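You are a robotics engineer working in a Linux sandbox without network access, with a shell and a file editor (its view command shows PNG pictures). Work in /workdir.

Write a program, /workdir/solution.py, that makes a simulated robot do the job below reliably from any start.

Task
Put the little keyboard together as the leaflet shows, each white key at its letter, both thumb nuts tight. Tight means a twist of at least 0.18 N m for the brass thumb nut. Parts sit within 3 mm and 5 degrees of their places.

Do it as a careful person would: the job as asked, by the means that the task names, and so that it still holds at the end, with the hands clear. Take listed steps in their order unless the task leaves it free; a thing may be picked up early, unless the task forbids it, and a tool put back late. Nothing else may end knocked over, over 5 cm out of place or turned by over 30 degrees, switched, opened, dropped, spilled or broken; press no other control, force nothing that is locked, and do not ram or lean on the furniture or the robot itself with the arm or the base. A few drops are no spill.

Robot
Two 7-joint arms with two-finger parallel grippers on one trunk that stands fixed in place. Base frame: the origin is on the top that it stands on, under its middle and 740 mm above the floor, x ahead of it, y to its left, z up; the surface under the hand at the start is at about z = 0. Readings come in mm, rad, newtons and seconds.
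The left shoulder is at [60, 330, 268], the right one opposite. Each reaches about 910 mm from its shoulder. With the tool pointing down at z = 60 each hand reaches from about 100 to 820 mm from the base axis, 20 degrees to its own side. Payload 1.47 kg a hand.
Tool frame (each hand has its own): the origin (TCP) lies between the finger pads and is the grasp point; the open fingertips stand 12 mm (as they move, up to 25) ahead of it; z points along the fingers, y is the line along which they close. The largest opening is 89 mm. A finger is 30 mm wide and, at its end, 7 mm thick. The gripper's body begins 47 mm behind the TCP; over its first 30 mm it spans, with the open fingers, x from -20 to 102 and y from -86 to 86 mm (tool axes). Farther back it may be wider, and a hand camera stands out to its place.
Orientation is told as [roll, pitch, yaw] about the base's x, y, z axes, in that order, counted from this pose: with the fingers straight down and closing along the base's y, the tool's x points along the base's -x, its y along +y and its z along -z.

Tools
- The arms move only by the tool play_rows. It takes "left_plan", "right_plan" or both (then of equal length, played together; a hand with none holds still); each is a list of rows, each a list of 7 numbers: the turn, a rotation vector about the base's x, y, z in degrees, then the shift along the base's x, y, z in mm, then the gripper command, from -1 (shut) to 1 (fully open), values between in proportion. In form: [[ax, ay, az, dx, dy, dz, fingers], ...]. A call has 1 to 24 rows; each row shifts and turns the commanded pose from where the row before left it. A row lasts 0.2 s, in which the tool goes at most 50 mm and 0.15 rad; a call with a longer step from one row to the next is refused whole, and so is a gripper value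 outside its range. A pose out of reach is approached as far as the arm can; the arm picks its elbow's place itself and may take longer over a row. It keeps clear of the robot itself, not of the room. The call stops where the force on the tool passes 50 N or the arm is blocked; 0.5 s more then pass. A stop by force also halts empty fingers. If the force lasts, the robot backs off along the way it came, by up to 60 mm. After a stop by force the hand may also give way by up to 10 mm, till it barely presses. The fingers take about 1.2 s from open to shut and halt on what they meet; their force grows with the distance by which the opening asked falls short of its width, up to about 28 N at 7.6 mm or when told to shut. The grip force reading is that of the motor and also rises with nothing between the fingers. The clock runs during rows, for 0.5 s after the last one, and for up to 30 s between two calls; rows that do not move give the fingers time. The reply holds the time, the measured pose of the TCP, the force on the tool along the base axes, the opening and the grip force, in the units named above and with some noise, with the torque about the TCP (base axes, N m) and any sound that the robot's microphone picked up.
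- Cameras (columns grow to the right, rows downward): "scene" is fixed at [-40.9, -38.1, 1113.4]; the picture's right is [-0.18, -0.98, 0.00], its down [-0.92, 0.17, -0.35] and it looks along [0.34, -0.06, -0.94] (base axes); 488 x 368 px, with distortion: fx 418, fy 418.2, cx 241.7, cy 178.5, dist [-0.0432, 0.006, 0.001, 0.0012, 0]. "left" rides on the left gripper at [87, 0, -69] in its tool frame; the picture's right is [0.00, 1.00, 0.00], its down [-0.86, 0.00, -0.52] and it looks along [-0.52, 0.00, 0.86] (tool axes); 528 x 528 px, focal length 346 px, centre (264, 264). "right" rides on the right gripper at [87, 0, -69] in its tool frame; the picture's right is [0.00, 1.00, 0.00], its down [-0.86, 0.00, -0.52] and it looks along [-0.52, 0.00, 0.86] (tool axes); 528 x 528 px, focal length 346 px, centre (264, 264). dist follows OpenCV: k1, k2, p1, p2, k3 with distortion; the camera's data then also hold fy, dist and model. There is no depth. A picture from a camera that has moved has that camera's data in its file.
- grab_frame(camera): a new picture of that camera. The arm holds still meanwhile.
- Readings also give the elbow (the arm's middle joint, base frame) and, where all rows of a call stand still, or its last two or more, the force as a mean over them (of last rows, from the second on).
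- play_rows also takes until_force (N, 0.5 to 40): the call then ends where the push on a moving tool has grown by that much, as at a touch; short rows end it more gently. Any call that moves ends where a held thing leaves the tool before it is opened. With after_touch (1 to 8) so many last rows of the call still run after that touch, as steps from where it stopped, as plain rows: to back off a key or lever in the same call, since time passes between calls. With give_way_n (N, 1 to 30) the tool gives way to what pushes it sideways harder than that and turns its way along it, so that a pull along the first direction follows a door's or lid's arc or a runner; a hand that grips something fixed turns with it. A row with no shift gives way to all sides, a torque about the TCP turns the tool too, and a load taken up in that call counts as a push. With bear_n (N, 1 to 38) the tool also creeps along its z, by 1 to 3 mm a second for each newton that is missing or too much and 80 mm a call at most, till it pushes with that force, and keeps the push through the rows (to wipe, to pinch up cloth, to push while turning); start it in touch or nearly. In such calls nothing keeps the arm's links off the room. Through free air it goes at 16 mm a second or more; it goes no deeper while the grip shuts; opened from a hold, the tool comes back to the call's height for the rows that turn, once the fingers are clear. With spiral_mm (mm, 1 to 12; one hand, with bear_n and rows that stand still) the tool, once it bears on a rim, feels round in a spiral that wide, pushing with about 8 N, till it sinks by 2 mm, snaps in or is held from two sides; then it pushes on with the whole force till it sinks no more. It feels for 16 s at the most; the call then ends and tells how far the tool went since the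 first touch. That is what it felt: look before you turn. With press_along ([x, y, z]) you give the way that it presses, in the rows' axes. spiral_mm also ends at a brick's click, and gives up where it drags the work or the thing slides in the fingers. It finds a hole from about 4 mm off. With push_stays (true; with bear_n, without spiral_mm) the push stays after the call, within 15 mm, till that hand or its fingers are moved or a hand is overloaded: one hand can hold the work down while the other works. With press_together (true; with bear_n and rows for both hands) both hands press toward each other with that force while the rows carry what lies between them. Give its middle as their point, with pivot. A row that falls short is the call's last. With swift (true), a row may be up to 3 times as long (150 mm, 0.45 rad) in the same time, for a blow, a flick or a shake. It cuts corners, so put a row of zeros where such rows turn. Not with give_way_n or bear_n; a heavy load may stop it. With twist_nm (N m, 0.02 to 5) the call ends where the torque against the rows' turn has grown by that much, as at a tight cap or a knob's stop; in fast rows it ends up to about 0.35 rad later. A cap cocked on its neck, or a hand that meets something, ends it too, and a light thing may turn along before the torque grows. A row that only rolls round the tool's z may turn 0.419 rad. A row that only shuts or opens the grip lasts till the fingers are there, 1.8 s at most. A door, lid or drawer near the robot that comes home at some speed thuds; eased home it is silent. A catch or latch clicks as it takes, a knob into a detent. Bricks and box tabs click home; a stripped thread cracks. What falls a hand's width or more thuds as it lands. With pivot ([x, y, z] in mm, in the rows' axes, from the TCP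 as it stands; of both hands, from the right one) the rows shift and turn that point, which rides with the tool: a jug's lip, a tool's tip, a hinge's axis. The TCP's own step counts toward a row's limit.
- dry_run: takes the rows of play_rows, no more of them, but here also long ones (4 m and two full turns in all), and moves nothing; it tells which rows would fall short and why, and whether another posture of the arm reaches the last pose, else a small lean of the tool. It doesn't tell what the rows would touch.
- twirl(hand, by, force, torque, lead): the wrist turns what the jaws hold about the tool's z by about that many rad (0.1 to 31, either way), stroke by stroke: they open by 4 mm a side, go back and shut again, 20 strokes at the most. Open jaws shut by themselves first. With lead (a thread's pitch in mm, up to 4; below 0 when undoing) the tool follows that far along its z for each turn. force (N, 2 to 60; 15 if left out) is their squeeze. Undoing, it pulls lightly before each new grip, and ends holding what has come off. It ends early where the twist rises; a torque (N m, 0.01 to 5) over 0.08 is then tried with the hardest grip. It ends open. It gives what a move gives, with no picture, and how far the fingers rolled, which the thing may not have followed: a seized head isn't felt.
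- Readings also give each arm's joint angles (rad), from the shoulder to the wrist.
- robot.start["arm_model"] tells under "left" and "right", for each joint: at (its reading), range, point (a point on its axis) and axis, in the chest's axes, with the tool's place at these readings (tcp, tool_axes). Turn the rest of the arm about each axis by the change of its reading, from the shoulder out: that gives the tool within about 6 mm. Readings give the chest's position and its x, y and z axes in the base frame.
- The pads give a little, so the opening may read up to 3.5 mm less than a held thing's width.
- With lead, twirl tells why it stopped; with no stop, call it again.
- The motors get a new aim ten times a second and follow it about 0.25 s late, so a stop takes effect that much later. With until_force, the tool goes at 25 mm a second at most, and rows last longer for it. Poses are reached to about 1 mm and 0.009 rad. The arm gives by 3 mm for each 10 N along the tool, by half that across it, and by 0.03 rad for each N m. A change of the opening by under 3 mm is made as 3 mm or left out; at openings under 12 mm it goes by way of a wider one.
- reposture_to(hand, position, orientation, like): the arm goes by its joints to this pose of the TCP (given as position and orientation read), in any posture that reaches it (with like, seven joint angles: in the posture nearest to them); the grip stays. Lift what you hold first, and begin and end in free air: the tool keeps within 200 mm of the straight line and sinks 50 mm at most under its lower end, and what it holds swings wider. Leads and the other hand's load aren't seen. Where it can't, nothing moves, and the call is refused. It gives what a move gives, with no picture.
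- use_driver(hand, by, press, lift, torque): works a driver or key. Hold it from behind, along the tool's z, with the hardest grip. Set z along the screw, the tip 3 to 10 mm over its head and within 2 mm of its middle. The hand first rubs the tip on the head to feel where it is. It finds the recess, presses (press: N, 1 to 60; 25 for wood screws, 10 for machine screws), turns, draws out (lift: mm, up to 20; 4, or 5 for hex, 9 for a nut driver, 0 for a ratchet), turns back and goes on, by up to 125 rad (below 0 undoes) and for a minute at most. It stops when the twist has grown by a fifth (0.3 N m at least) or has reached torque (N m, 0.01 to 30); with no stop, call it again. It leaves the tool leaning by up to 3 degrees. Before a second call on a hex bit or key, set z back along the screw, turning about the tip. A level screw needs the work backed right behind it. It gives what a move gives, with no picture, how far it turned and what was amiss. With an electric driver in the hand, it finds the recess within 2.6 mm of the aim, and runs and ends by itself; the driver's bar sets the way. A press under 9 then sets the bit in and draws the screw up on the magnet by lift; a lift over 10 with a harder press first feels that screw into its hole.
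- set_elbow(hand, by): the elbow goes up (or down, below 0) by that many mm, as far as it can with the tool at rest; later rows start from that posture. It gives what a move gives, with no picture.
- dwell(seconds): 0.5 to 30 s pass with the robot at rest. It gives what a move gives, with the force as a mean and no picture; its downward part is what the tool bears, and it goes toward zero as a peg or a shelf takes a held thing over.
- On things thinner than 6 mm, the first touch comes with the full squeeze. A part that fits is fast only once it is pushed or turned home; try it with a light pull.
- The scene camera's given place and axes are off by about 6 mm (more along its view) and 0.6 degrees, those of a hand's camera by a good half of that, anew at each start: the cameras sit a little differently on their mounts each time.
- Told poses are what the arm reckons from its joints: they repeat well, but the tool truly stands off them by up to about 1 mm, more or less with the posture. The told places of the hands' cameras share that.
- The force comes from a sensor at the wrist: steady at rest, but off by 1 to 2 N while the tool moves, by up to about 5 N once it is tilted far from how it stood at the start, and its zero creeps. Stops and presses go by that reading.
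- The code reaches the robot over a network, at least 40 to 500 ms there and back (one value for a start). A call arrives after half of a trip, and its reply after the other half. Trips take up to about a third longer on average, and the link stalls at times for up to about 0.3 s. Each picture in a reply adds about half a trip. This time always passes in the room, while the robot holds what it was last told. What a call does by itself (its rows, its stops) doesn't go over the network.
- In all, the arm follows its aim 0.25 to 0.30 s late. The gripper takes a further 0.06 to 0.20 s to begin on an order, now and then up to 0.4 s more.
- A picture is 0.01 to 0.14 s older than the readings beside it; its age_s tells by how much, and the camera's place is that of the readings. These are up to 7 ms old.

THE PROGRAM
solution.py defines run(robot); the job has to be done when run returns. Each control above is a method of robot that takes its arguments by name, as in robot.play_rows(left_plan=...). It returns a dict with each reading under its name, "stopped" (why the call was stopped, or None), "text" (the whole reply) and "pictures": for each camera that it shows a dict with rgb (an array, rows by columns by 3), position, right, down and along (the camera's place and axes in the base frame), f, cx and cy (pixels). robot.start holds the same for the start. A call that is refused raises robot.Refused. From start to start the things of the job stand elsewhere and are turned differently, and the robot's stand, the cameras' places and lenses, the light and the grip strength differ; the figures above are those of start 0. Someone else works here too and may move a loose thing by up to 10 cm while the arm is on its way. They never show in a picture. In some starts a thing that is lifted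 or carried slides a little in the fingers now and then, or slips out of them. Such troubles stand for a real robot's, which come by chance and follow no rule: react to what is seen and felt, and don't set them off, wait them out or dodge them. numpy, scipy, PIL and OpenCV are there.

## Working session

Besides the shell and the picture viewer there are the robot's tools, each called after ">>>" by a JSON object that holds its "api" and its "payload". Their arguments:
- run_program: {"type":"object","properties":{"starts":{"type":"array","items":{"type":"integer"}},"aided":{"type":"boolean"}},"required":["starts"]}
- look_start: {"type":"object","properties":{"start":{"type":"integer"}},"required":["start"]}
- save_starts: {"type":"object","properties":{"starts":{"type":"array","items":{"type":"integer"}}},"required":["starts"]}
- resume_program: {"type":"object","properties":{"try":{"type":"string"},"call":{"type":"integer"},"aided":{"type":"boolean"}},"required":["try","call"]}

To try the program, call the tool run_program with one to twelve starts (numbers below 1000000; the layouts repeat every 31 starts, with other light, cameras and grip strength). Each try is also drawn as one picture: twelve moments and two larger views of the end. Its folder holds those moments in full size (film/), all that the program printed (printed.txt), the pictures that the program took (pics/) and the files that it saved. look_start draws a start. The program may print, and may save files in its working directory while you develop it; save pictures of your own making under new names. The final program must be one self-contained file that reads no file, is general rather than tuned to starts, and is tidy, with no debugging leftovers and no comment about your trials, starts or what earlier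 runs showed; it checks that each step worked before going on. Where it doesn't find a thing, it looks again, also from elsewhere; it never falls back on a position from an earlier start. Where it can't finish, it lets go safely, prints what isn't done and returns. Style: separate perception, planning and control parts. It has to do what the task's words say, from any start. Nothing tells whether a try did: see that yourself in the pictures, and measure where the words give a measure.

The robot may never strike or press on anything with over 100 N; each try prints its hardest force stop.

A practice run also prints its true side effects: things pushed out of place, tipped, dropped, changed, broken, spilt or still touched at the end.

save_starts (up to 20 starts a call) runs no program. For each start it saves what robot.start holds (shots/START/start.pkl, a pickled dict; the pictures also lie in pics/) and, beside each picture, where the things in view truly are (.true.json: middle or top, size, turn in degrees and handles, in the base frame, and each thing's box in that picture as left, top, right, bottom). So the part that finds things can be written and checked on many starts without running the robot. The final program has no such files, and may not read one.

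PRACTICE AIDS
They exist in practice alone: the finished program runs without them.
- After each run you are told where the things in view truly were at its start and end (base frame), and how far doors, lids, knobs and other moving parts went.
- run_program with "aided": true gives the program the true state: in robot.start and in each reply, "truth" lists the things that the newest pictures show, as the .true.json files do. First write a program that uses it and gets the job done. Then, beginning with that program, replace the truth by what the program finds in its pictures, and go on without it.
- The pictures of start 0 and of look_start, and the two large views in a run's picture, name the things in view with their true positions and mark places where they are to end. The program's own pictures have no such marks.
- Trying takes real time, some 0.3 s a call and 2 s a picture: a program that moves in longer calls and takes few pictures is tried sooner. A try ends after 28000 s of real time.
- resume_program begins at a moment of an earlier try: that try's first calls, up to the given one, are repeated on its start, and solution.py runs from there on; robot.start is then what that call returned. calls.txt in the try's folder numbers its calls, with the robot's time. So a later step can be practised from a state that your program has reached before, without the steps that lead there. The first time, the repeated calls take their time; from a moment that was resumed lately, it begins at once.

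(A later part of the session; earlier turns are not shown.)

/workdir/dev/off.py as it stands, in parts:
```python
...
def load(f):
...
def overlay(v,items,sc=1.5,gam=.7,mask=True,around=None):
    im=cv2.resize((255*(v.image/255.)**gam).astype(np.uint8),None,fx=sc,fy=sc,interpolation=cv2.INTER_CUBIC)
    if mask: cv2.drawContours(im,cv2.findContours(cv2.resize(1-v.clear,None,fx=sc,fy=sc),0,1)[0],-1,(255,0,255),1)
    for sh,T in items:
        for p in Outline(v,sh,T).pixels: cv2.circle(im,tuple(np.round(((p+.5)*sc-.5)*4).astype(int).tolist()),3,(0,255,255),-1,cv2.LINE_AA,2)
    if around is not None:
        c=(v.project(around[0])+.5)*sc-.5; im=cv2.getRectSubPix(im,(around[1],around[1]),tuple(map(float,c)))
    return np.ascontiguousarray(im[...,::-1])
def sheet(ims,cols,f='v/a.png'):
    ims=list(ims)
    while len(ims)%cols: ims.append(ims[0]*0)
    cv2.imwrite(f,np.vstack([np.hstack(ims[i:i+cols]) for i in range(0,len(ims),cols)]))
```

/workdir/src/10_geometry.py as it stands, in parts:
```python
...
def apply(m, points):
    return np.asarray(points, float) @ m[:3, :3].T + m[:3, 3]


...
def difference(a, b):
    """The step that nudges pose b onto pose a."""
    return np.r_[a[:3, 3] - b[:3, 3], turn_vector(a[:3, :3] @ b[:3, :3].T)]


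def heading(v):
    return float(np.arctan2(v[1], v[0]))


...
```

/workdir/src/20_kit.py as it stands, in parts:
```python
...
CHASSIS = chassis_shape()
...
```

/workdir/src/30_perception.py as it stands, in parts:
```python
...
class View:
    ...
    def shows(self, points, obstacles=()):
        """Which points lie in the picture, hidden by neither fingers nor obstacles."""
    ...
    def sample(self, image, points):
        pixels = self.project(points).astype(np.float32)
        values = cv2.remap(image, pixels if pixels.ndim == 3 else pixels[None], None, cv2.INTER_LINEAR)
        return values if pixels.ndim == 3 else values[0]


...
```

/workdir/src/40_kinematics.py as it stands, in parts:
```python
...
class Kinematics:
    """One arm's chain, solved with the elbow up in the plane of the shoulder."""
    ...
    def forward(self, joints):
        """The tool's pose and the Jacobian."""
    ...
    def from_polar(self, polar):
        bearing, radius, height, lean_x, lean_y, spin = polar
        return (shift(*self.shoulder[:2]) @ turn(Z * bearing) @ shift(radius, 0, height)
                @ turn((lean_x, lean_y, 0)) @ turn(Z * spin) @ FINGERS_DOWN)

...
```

```bash
cd /workdir; cat > dev/t3.py <<'E'
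exec(open('dev/off.py').read())
st=pickle.load(open('shots/0/start.pkl','rb')); k=Kinematics(st,'right')
def solve(tool,j):
    j=np.array(j,float); free=[0,1,3,4,5,6]; scale=np.array([1,1,1,300,300,300.])
    for _ in range(80):
        r,J=k.forward(j); e=difference(tool,r)*scale
        if np.abs(e).max()<.2: return j.round(2)
        J=J[:,free]*scale[:,None]; s=np.linalg.solve(J.T@J+100*np.eye(6),J.T@e); j[free]+=s/max(1,np.abs(s).max()/.4)
for r in (128,167,186,200):
    for ly in(.1,.2,.35,.5,.65,.8): print(r,'lean',ly,solve(k.from_polar([0,r,40,0,ly,0]),[0,-.5,0,2.9,0,.5,0]))
for r in (128,167,200):
  for z in (40,190):
    for j3 in (0.2,.5): print(r,z,'flip',solve(k.from_polar([0,r,z,0,0,0]),[0,.3,j3,2.9,3.,.3,-2.5]))
E
python3 dev/t3.py
```

```text
128 lean 0.1 [-0.   -1.11  0.    3.35  0.    1.   -0.  ]
128 lean 0.2 [-0.   -0.83  0.    3.26 -0.    0.92 -0.  ]
128 lean 0.35 [-0.   -0.55  0.    3.12 -0.    0.92 -0.  ]
128 lean 0.5 [-0.   -0.33  0.    3.   -0.    0.98 -0.  ]
128 lean 0.65 [-0.   -0.15  0.    2.88 -0.    1.06 -0.  ]
128 lean 0.8 [-0.    0.02  0.    2.76 -0.    1.16 -0.  ]
167 lean 0.1 [-0.   -0.69  0.    3.21  0.    0.72 -0.  ]
167 lean 0.2 [-0.   -0.54  0.    3.12 -0.    0.76 -0.  ]
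167 lean 0.35 [-0.   -0.35  0.    2.99 -0.    0.85 -0.  ]
167 lean 0.5 [-0.   -0.19  0.    2.87 -0.    0.96 -0.  ]
167 lean 0.65 [-0.   -0.03  0.    2.75 -0.    1.08 -0.  ]
167 lean 0.8 [-0.    0.12  0.    2.62 -0.    1.2  -0.  ]
186 lean 0.1 [-0.   -0.56  0.    3.15 -0.    0.65 -0.  ]
186 lean 0.2 [-0.   -0.44  0.    3.06 -0.    0.72 -0.  ]
186 lean 0.35 [-0.   -0.28  0.    2.93 -0.    0.84 -0.  ]
186 lean 0.5 [-0.   -0.12  0.    2.8  -0.    0.96 -0.  ]
186 lean 0.65 [-0.    0.02  0.    2.68 -0.    1.09 -0.  ]
186 lean 0.8 [-0.    0.17  0.    2.56 -0.    1.22 -0.  ]
200 lean 0.1 [-0.   -0.48  0.    3.1  -0.    0.62 -0.  ]
200 lean 0.2 [-0.   -0.37  0.    3.01 -0.    0.7  -0.  ]
200 lean 0.35 [-0.   -0.23  0.    2.88 -0.    0.83 -0.  ]
200 lean 0.5 [-0.   -0.08  0.    2.76 -0.    0.96 -0.  ]
200 lean 0.65 [-0.    0.06  0.    2.63 -0.    1.1  -0.  ]
200 lean 0.8 [-0.    0.2   0.    2.51 -0.    1.23 -0.  ]
128 40 flip [-0.26 -0.22  0.2   2.92  3.24 -0.43 -3.3 ]
128 40 flip [ 0.06 -1.75  0.5   3.48  0.5   1.45 -0.11]
128 190 flip [-0.36 -0.67  0.2   2.72  3.28 -1.08 -3.41]
128 190 flip [-0.87 -1.71  0.5   2.96  0.52  1.86 -0.78]
167 40 flip [-0.22 -0.09  0.2   2.79  3.18 -0.44 -3.2 ]
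167 40 flip [-0.55 -0.1   0.5   2.79  3.25 -0.44 -3.29]
167 190 flip [-0.3  -0.49  0.2   2.61  3.25 -1.02 -3.32]
167 190 flip [-0.67 -1.4   0.5   2.93  0.49  1.59 -0.57]
200 40 flip [-0.2   0.01  0.2   2.67  3.14 -0.46 -3.14]
200 40 flip [-0.5   0.01  0.5   2.67  3.13 -0.46 -3.12]
200 190 flip [-0.27 -0.36  0.2   2.51  3.23 -0.99 -3.27]
200 190 flip [-0.6  -1.18  0.5   2.88  0.47  1.41 -0.48]
```

```bash
cd /workdir
cat > dev/t4.py <<'E'
exec(open('dev/off.py').read())
def col(v,P):
    P=np.array(P,float); s=v.shows(P)
    return np.median(v.sample(v.image,P[s]),0) if s.mean()>.5 else None
for s in (4,9,12,21):
    V,cams,ch,truth,start=load(f'runs/010_start{s}/data.pkl')
    print('start',s)
    for h in('left','right'):
        print(' ',h,'pcb',[None if (c:=col(v,apply(ch,[(x,40,16.4) for x in range(-50,120,5)]))) is None else c.astype(int).tolist() for v in V if v.hand==h and v.tag in('survey','cal')])
E
python3 dev/t4.py; cat > dev/t5.py <<'E'
exec(open('dev/off.py').read())
ims=[]
for s in (4,21):
    V,cams,ch,truth,start=load(f'runs/010_start{s}/data.pkl')
    ims+=[overlay(v,[],.62,1.) for v in V if v.tag not in('survey','cal')][:12]
sheet(ims,6)
E
python3 dev/t5.py
```

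```text
start 4
  left pcb [None, [23, 56, 32], [24, 55, 32], [26, 60, 36], [24, 55, 33], [27, 67, 38], [33, 74, 44], [27, 67, 37]]
  right pcb [None, [38, 76, 46], [45, 93, 57], [37, 83, 48], [42, 84, 52], [41, 93, 53], [35, 79, 43]]
start 9
  left pcb [None, [27, 72, 40], [30, 69, 40], [70, 111, 83], [40, 91, 56], [86, 126, 98], [57, 111, 75]]
  right pcb [None, [47, 98, 65], [40, 88, 55], [37, 83, 51], [62, 105, 76], [68, 111, 84], [71, 111, 85], [43, 93, 58]]
start 12
  left pcb [None, [19, 47, 23], [21, 48, 24], [26, 55, 30], [26, 59, 32], [33, 67, 36], [27, 63, 32]]
  right pcb [None, [40, 79, 46], [31, 66, 36], [32, 71, 38], [31, 71, 37], [32, 68, 37], [28, 65, 33], [28, 63, 32]]
start 21
  left pcb [None, [20, 60, 29], [16, 48, 23], [25, 69, 35], [31, 68, 38], [25, 70, 35], [38, 82, 47], [26, 74, 37]]
  right pcb [None, [34, 77, 41], [30, 76, 37], [35, 85, 43], [42, 83, 48], [34, 86, 42], [32, 83, 40]]
```

View /workdir/v/a.png

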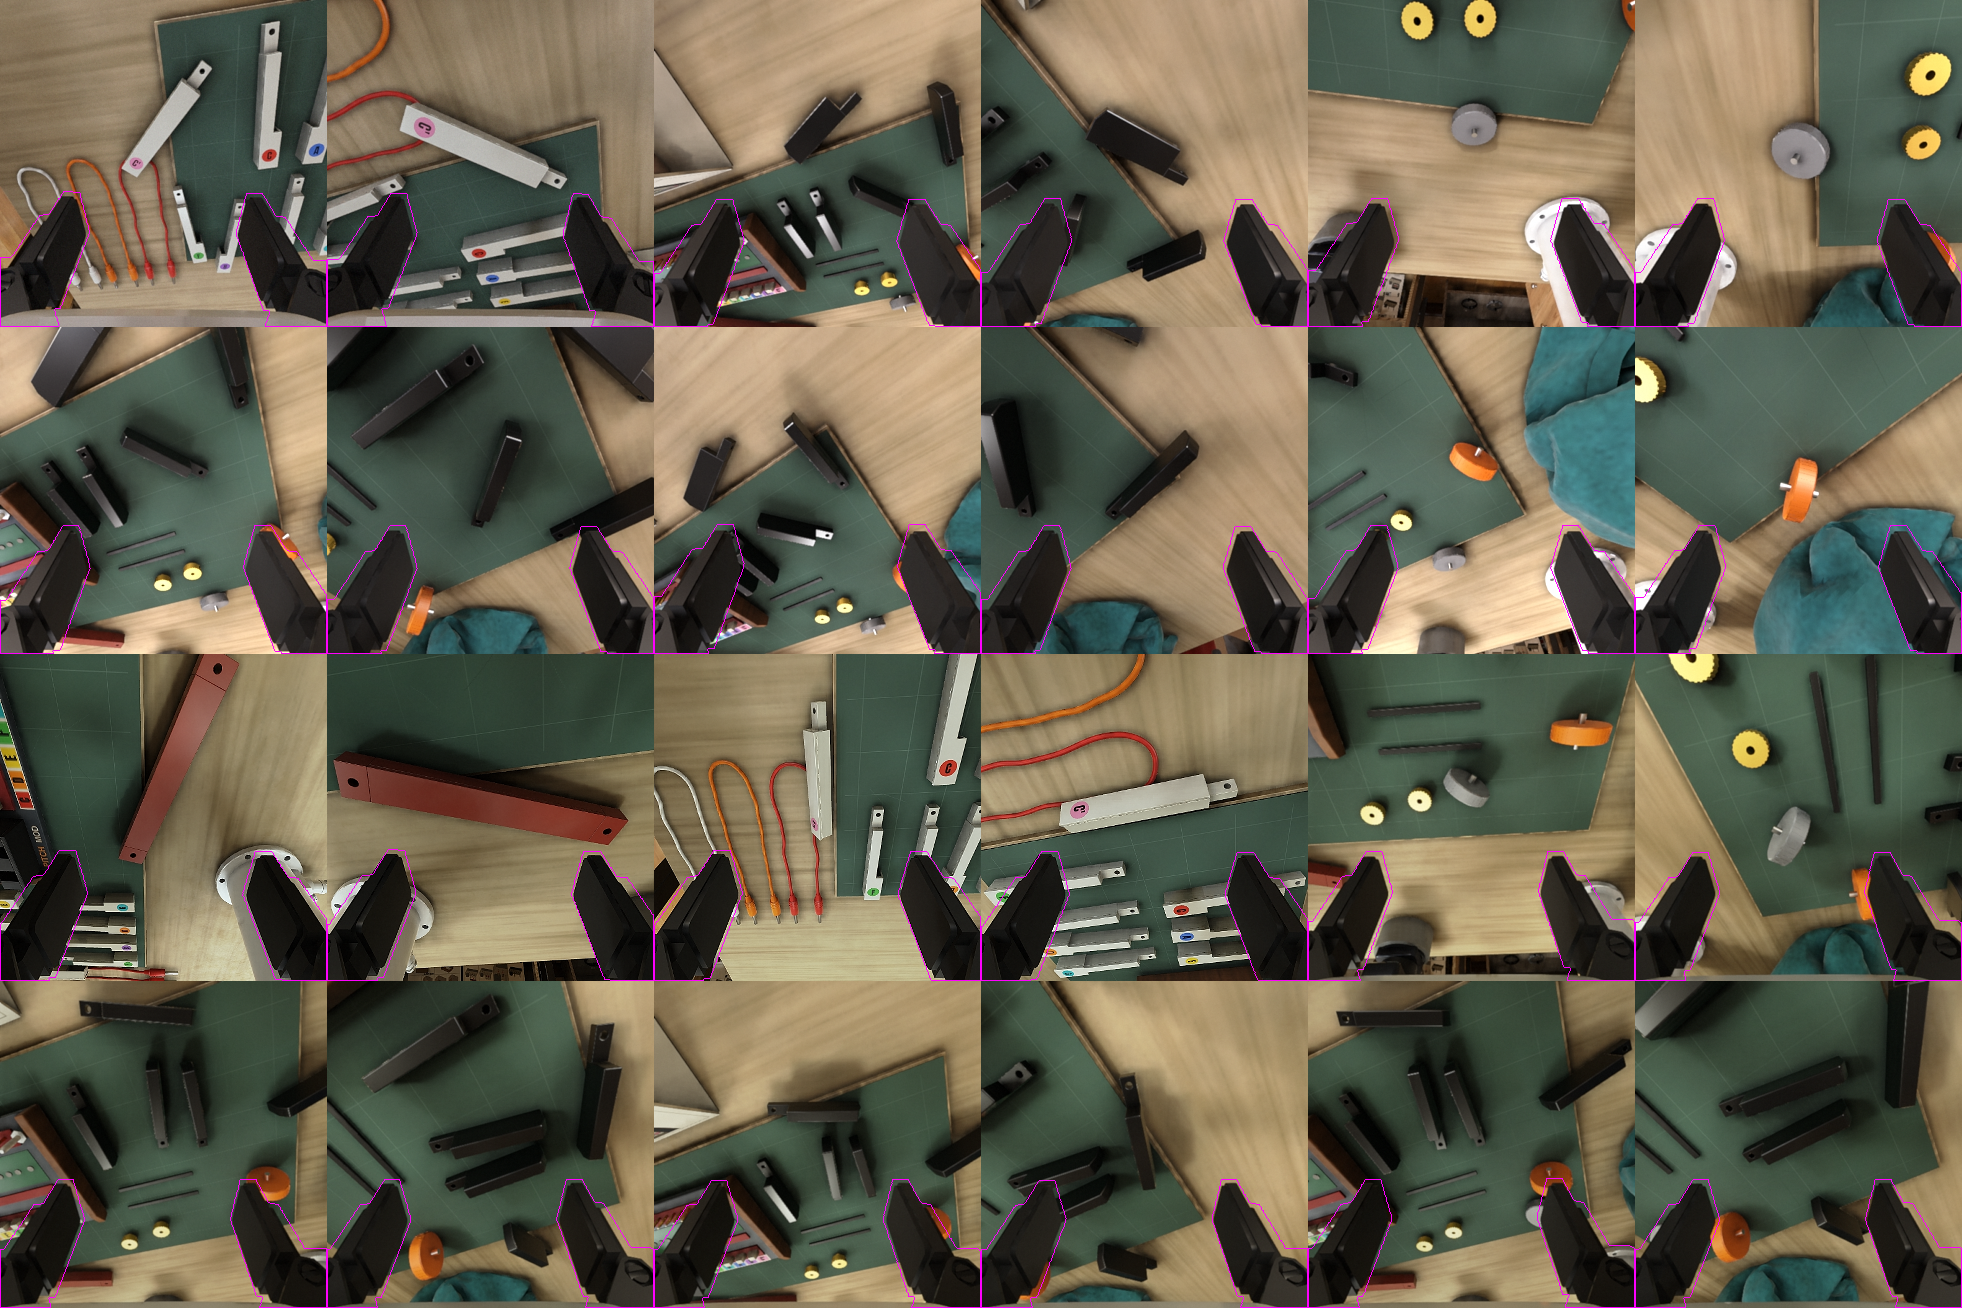

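```bash
cd /workdir; cat > dev/t4.py <<'E'
exec(open('dev/off.py').read())
import json
def col(v,P):
    P=np.array(P,float); s=v.shows(P)
    return np.median(v.sample(v.image,P[s]),0) if s.mean()>.5 else None
def f(c): c=np.array(c)+8; return np.c_[np.log(c[:,0]/c[:,1]),np.log(c[:,2]/c[:,1]),c.mean(1)/100]
for s in (4,9,12,21):
    V,cams,ch,truth,start=load(f'runs/010_start{s}/data.pkl'); cy=round(ch[1,3]/50)*50
    for h in('left','right'):
        D={}
        for v in V:
            if v.hand!=h: continue
            it=[(t['name'].split()[-2] if 'key' in t['name'] else t['name'][:5],[np.array(t['centre'])+(dx,dy,t['size'][2]/2) for dx in((-2,2) if 'nut' not in t['name'] else (-8,8)) for dy in(-2,2)]) for t in v.truth if not t['tilt'] and any(k in t['name'] for k in(' key','wheel','cover','nut'))]
            it+=[('mat',[(x,cy+y,11) for x in range(260,500,10) for y in(-185,185)]),('wood',[(170,cy+y,0) for y in range(-200,200,10)])]
            for n,P in it:
                c=col(v,P)
                if c is not None: D.setdefault(n,[]).append(c)
        print(s,h[0],' | '.join('%s %s±%s'%(n,','.join('%d'%x for x in 100*np.median(f(c),0)),','.join('%d'%x for x in 100*f(c).std(0))) for n,c in sorted(D.items())))
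E
python3 dev/t4.py
```

```text
4 l black 7,-5,29±4,3,63 | mat -10,-19,55±10,4,7 | white 0,-3,184±2,2,26 | wood 12,-21,126±1,2,16
4 r black 8,-4,41±3,3,46 | mat 18,-21,78±20,10,18 | pitch 56,-94,153±7,10,12 | white 0,-1,248±0,2,34 | wood 39,-19,158±23,3,29
9 l mat -20,-17,70±0,0,0 | white 0,-5,222±1,1,26 | wood 10,-22,157±0,0,0
9 r black 4,-2,39±3,3,23 | brass 28,-79,134±1,3,10 | mat -23,-13,79±2,1,2 | modul 0,2,158±0,1,14 | pitch 56,-84,140±3,10,8 | white 0,-2,213±1,1,25 | wood 9,-21,178±0,0,3
12 l mat 25,-31,30±20,1,12 | white 7,-12,162±2,3,40 | wood 25,-29,99±7,7,6
12 r black 12,-9,30±2,2,5 | mat 6,-22,45±21,8,6 | pitch 72,-92,117±10,28,19 | white 7,-10,216±3,5,39 | wood 25,-25,112±21,3,20
21 l black 8,-14,24±0,2,6 | brass 23,-95,123±1,6,4 | mat -20,-20,55±1,2,0 | modul -1,-3,126±0,0,0 | white 0,-9,181±2,2,32 | wood 13,-29,110±19,2,12
21 r black 6,-13,32±3,3,30 | mat -7,-28,72±0,0,0 | modul 0,-5,160±0,0,8 | pitch 55,-117,134±8,21,13 | white 0,-3,241±0,0,20 | wood 29,-33,91±22,4,38
```

```bash
cd /workdir; cat > dev/t4.py <<'E'
exec(open('dev/off.py').read())
def f(c): c=np.array(c)+8; return np.c_[np.log(c[:,0]/c[:,1]),np.log(c[:,2]/c[:,1]),c.mean(1)/100]
G=lambda xs,ys,z:np.array([(x,y,z) for x in xs for y in ys],float)
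for s in (4,9,12,21):
    V,cams,ch,truth,start=load(f'runs/010_start{s}/data.pkl'); cy={4:150,9:-50,12:-100,21:150}[s]; cx=360 if s==12 else 410
    cv=[t for t in truth if 'cover' in t['name']]
    for h in('left','right'):
        D={}
        for v in V:
            if v.hand!=h: continue
            it=[('mat',G(np.arange(cx-160,cx-80,8),cy+np.arange(-150,200,10),11)),('mat',G(np.arange(cx-20,cx+10,4),cy+np.arange(-430,-310,4),11)),('wood',G(np.arange(cx-260,cx-200,8),cy+np.arange(-250,250,10),0)),('wood',G(np.arange(cx+100,cx+200,10),cy+np.r_[480:560:10,-560:-480:10],0))]
            for t in cv: a=np.radians(t['yaw']); it.append(('red',np.array([np.array(t['centre'])+(k*np.cos(a),k*np.sin(a),8) for k in range(-90,90,3)])))
            for n,P in it:
                m=v.shows(P,[(CHASSIS,ch)])
                if m.sum()>40: D.setdefault(n,[]).append(np.median(v.sample(v.image,P[m]),0))
        print(s,h[0],' | '.join('%s %s'%(n,' '.join('%d..%d'%(a,b) for a,b in zip(100*f(c).min(0),100*f(c).max(0)))) for n,c in sorted(D.items())))
E
python3 dev/t4.py
```

```text
4 l mat -25..4 -12..-2 51..171 | red 75..91 -19..-13 67..72 | wood 11..15 -24..-18 109..159
4 r mat -20..-13 -14..-10 76..111 | red 84..84 -19..-19 107..107 | wood 14..16 -25..-19 147..204
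9 l mat -28..-22 -14..-12 84..106 | red 72..72 -18..-18 94..94 | wood 8..11 -24..-21 154..186
9 r mat -24..-6 -14..-10 79..114 | red 40..84 -22..-4 101..152 | wood 6..12 -22..-19 135..205
12 l mat -17..12 -22..-20 54..68 | wood 15..18 -31..-25 114..163
12 r mat -16..51 -27..-18 47..77 | wood 16..23 -32..-21 112..174
21 l mat -28..-21 -22..-17 53..81 | red 60..84 -27..-15 60..98 | wood 10..56 -32..-14 94..136
21 r mat -23..-19 -24..-19 70..86 | red 77..77 -29..-29 84..84 | wood 11..15 -34..-27 117..163
```

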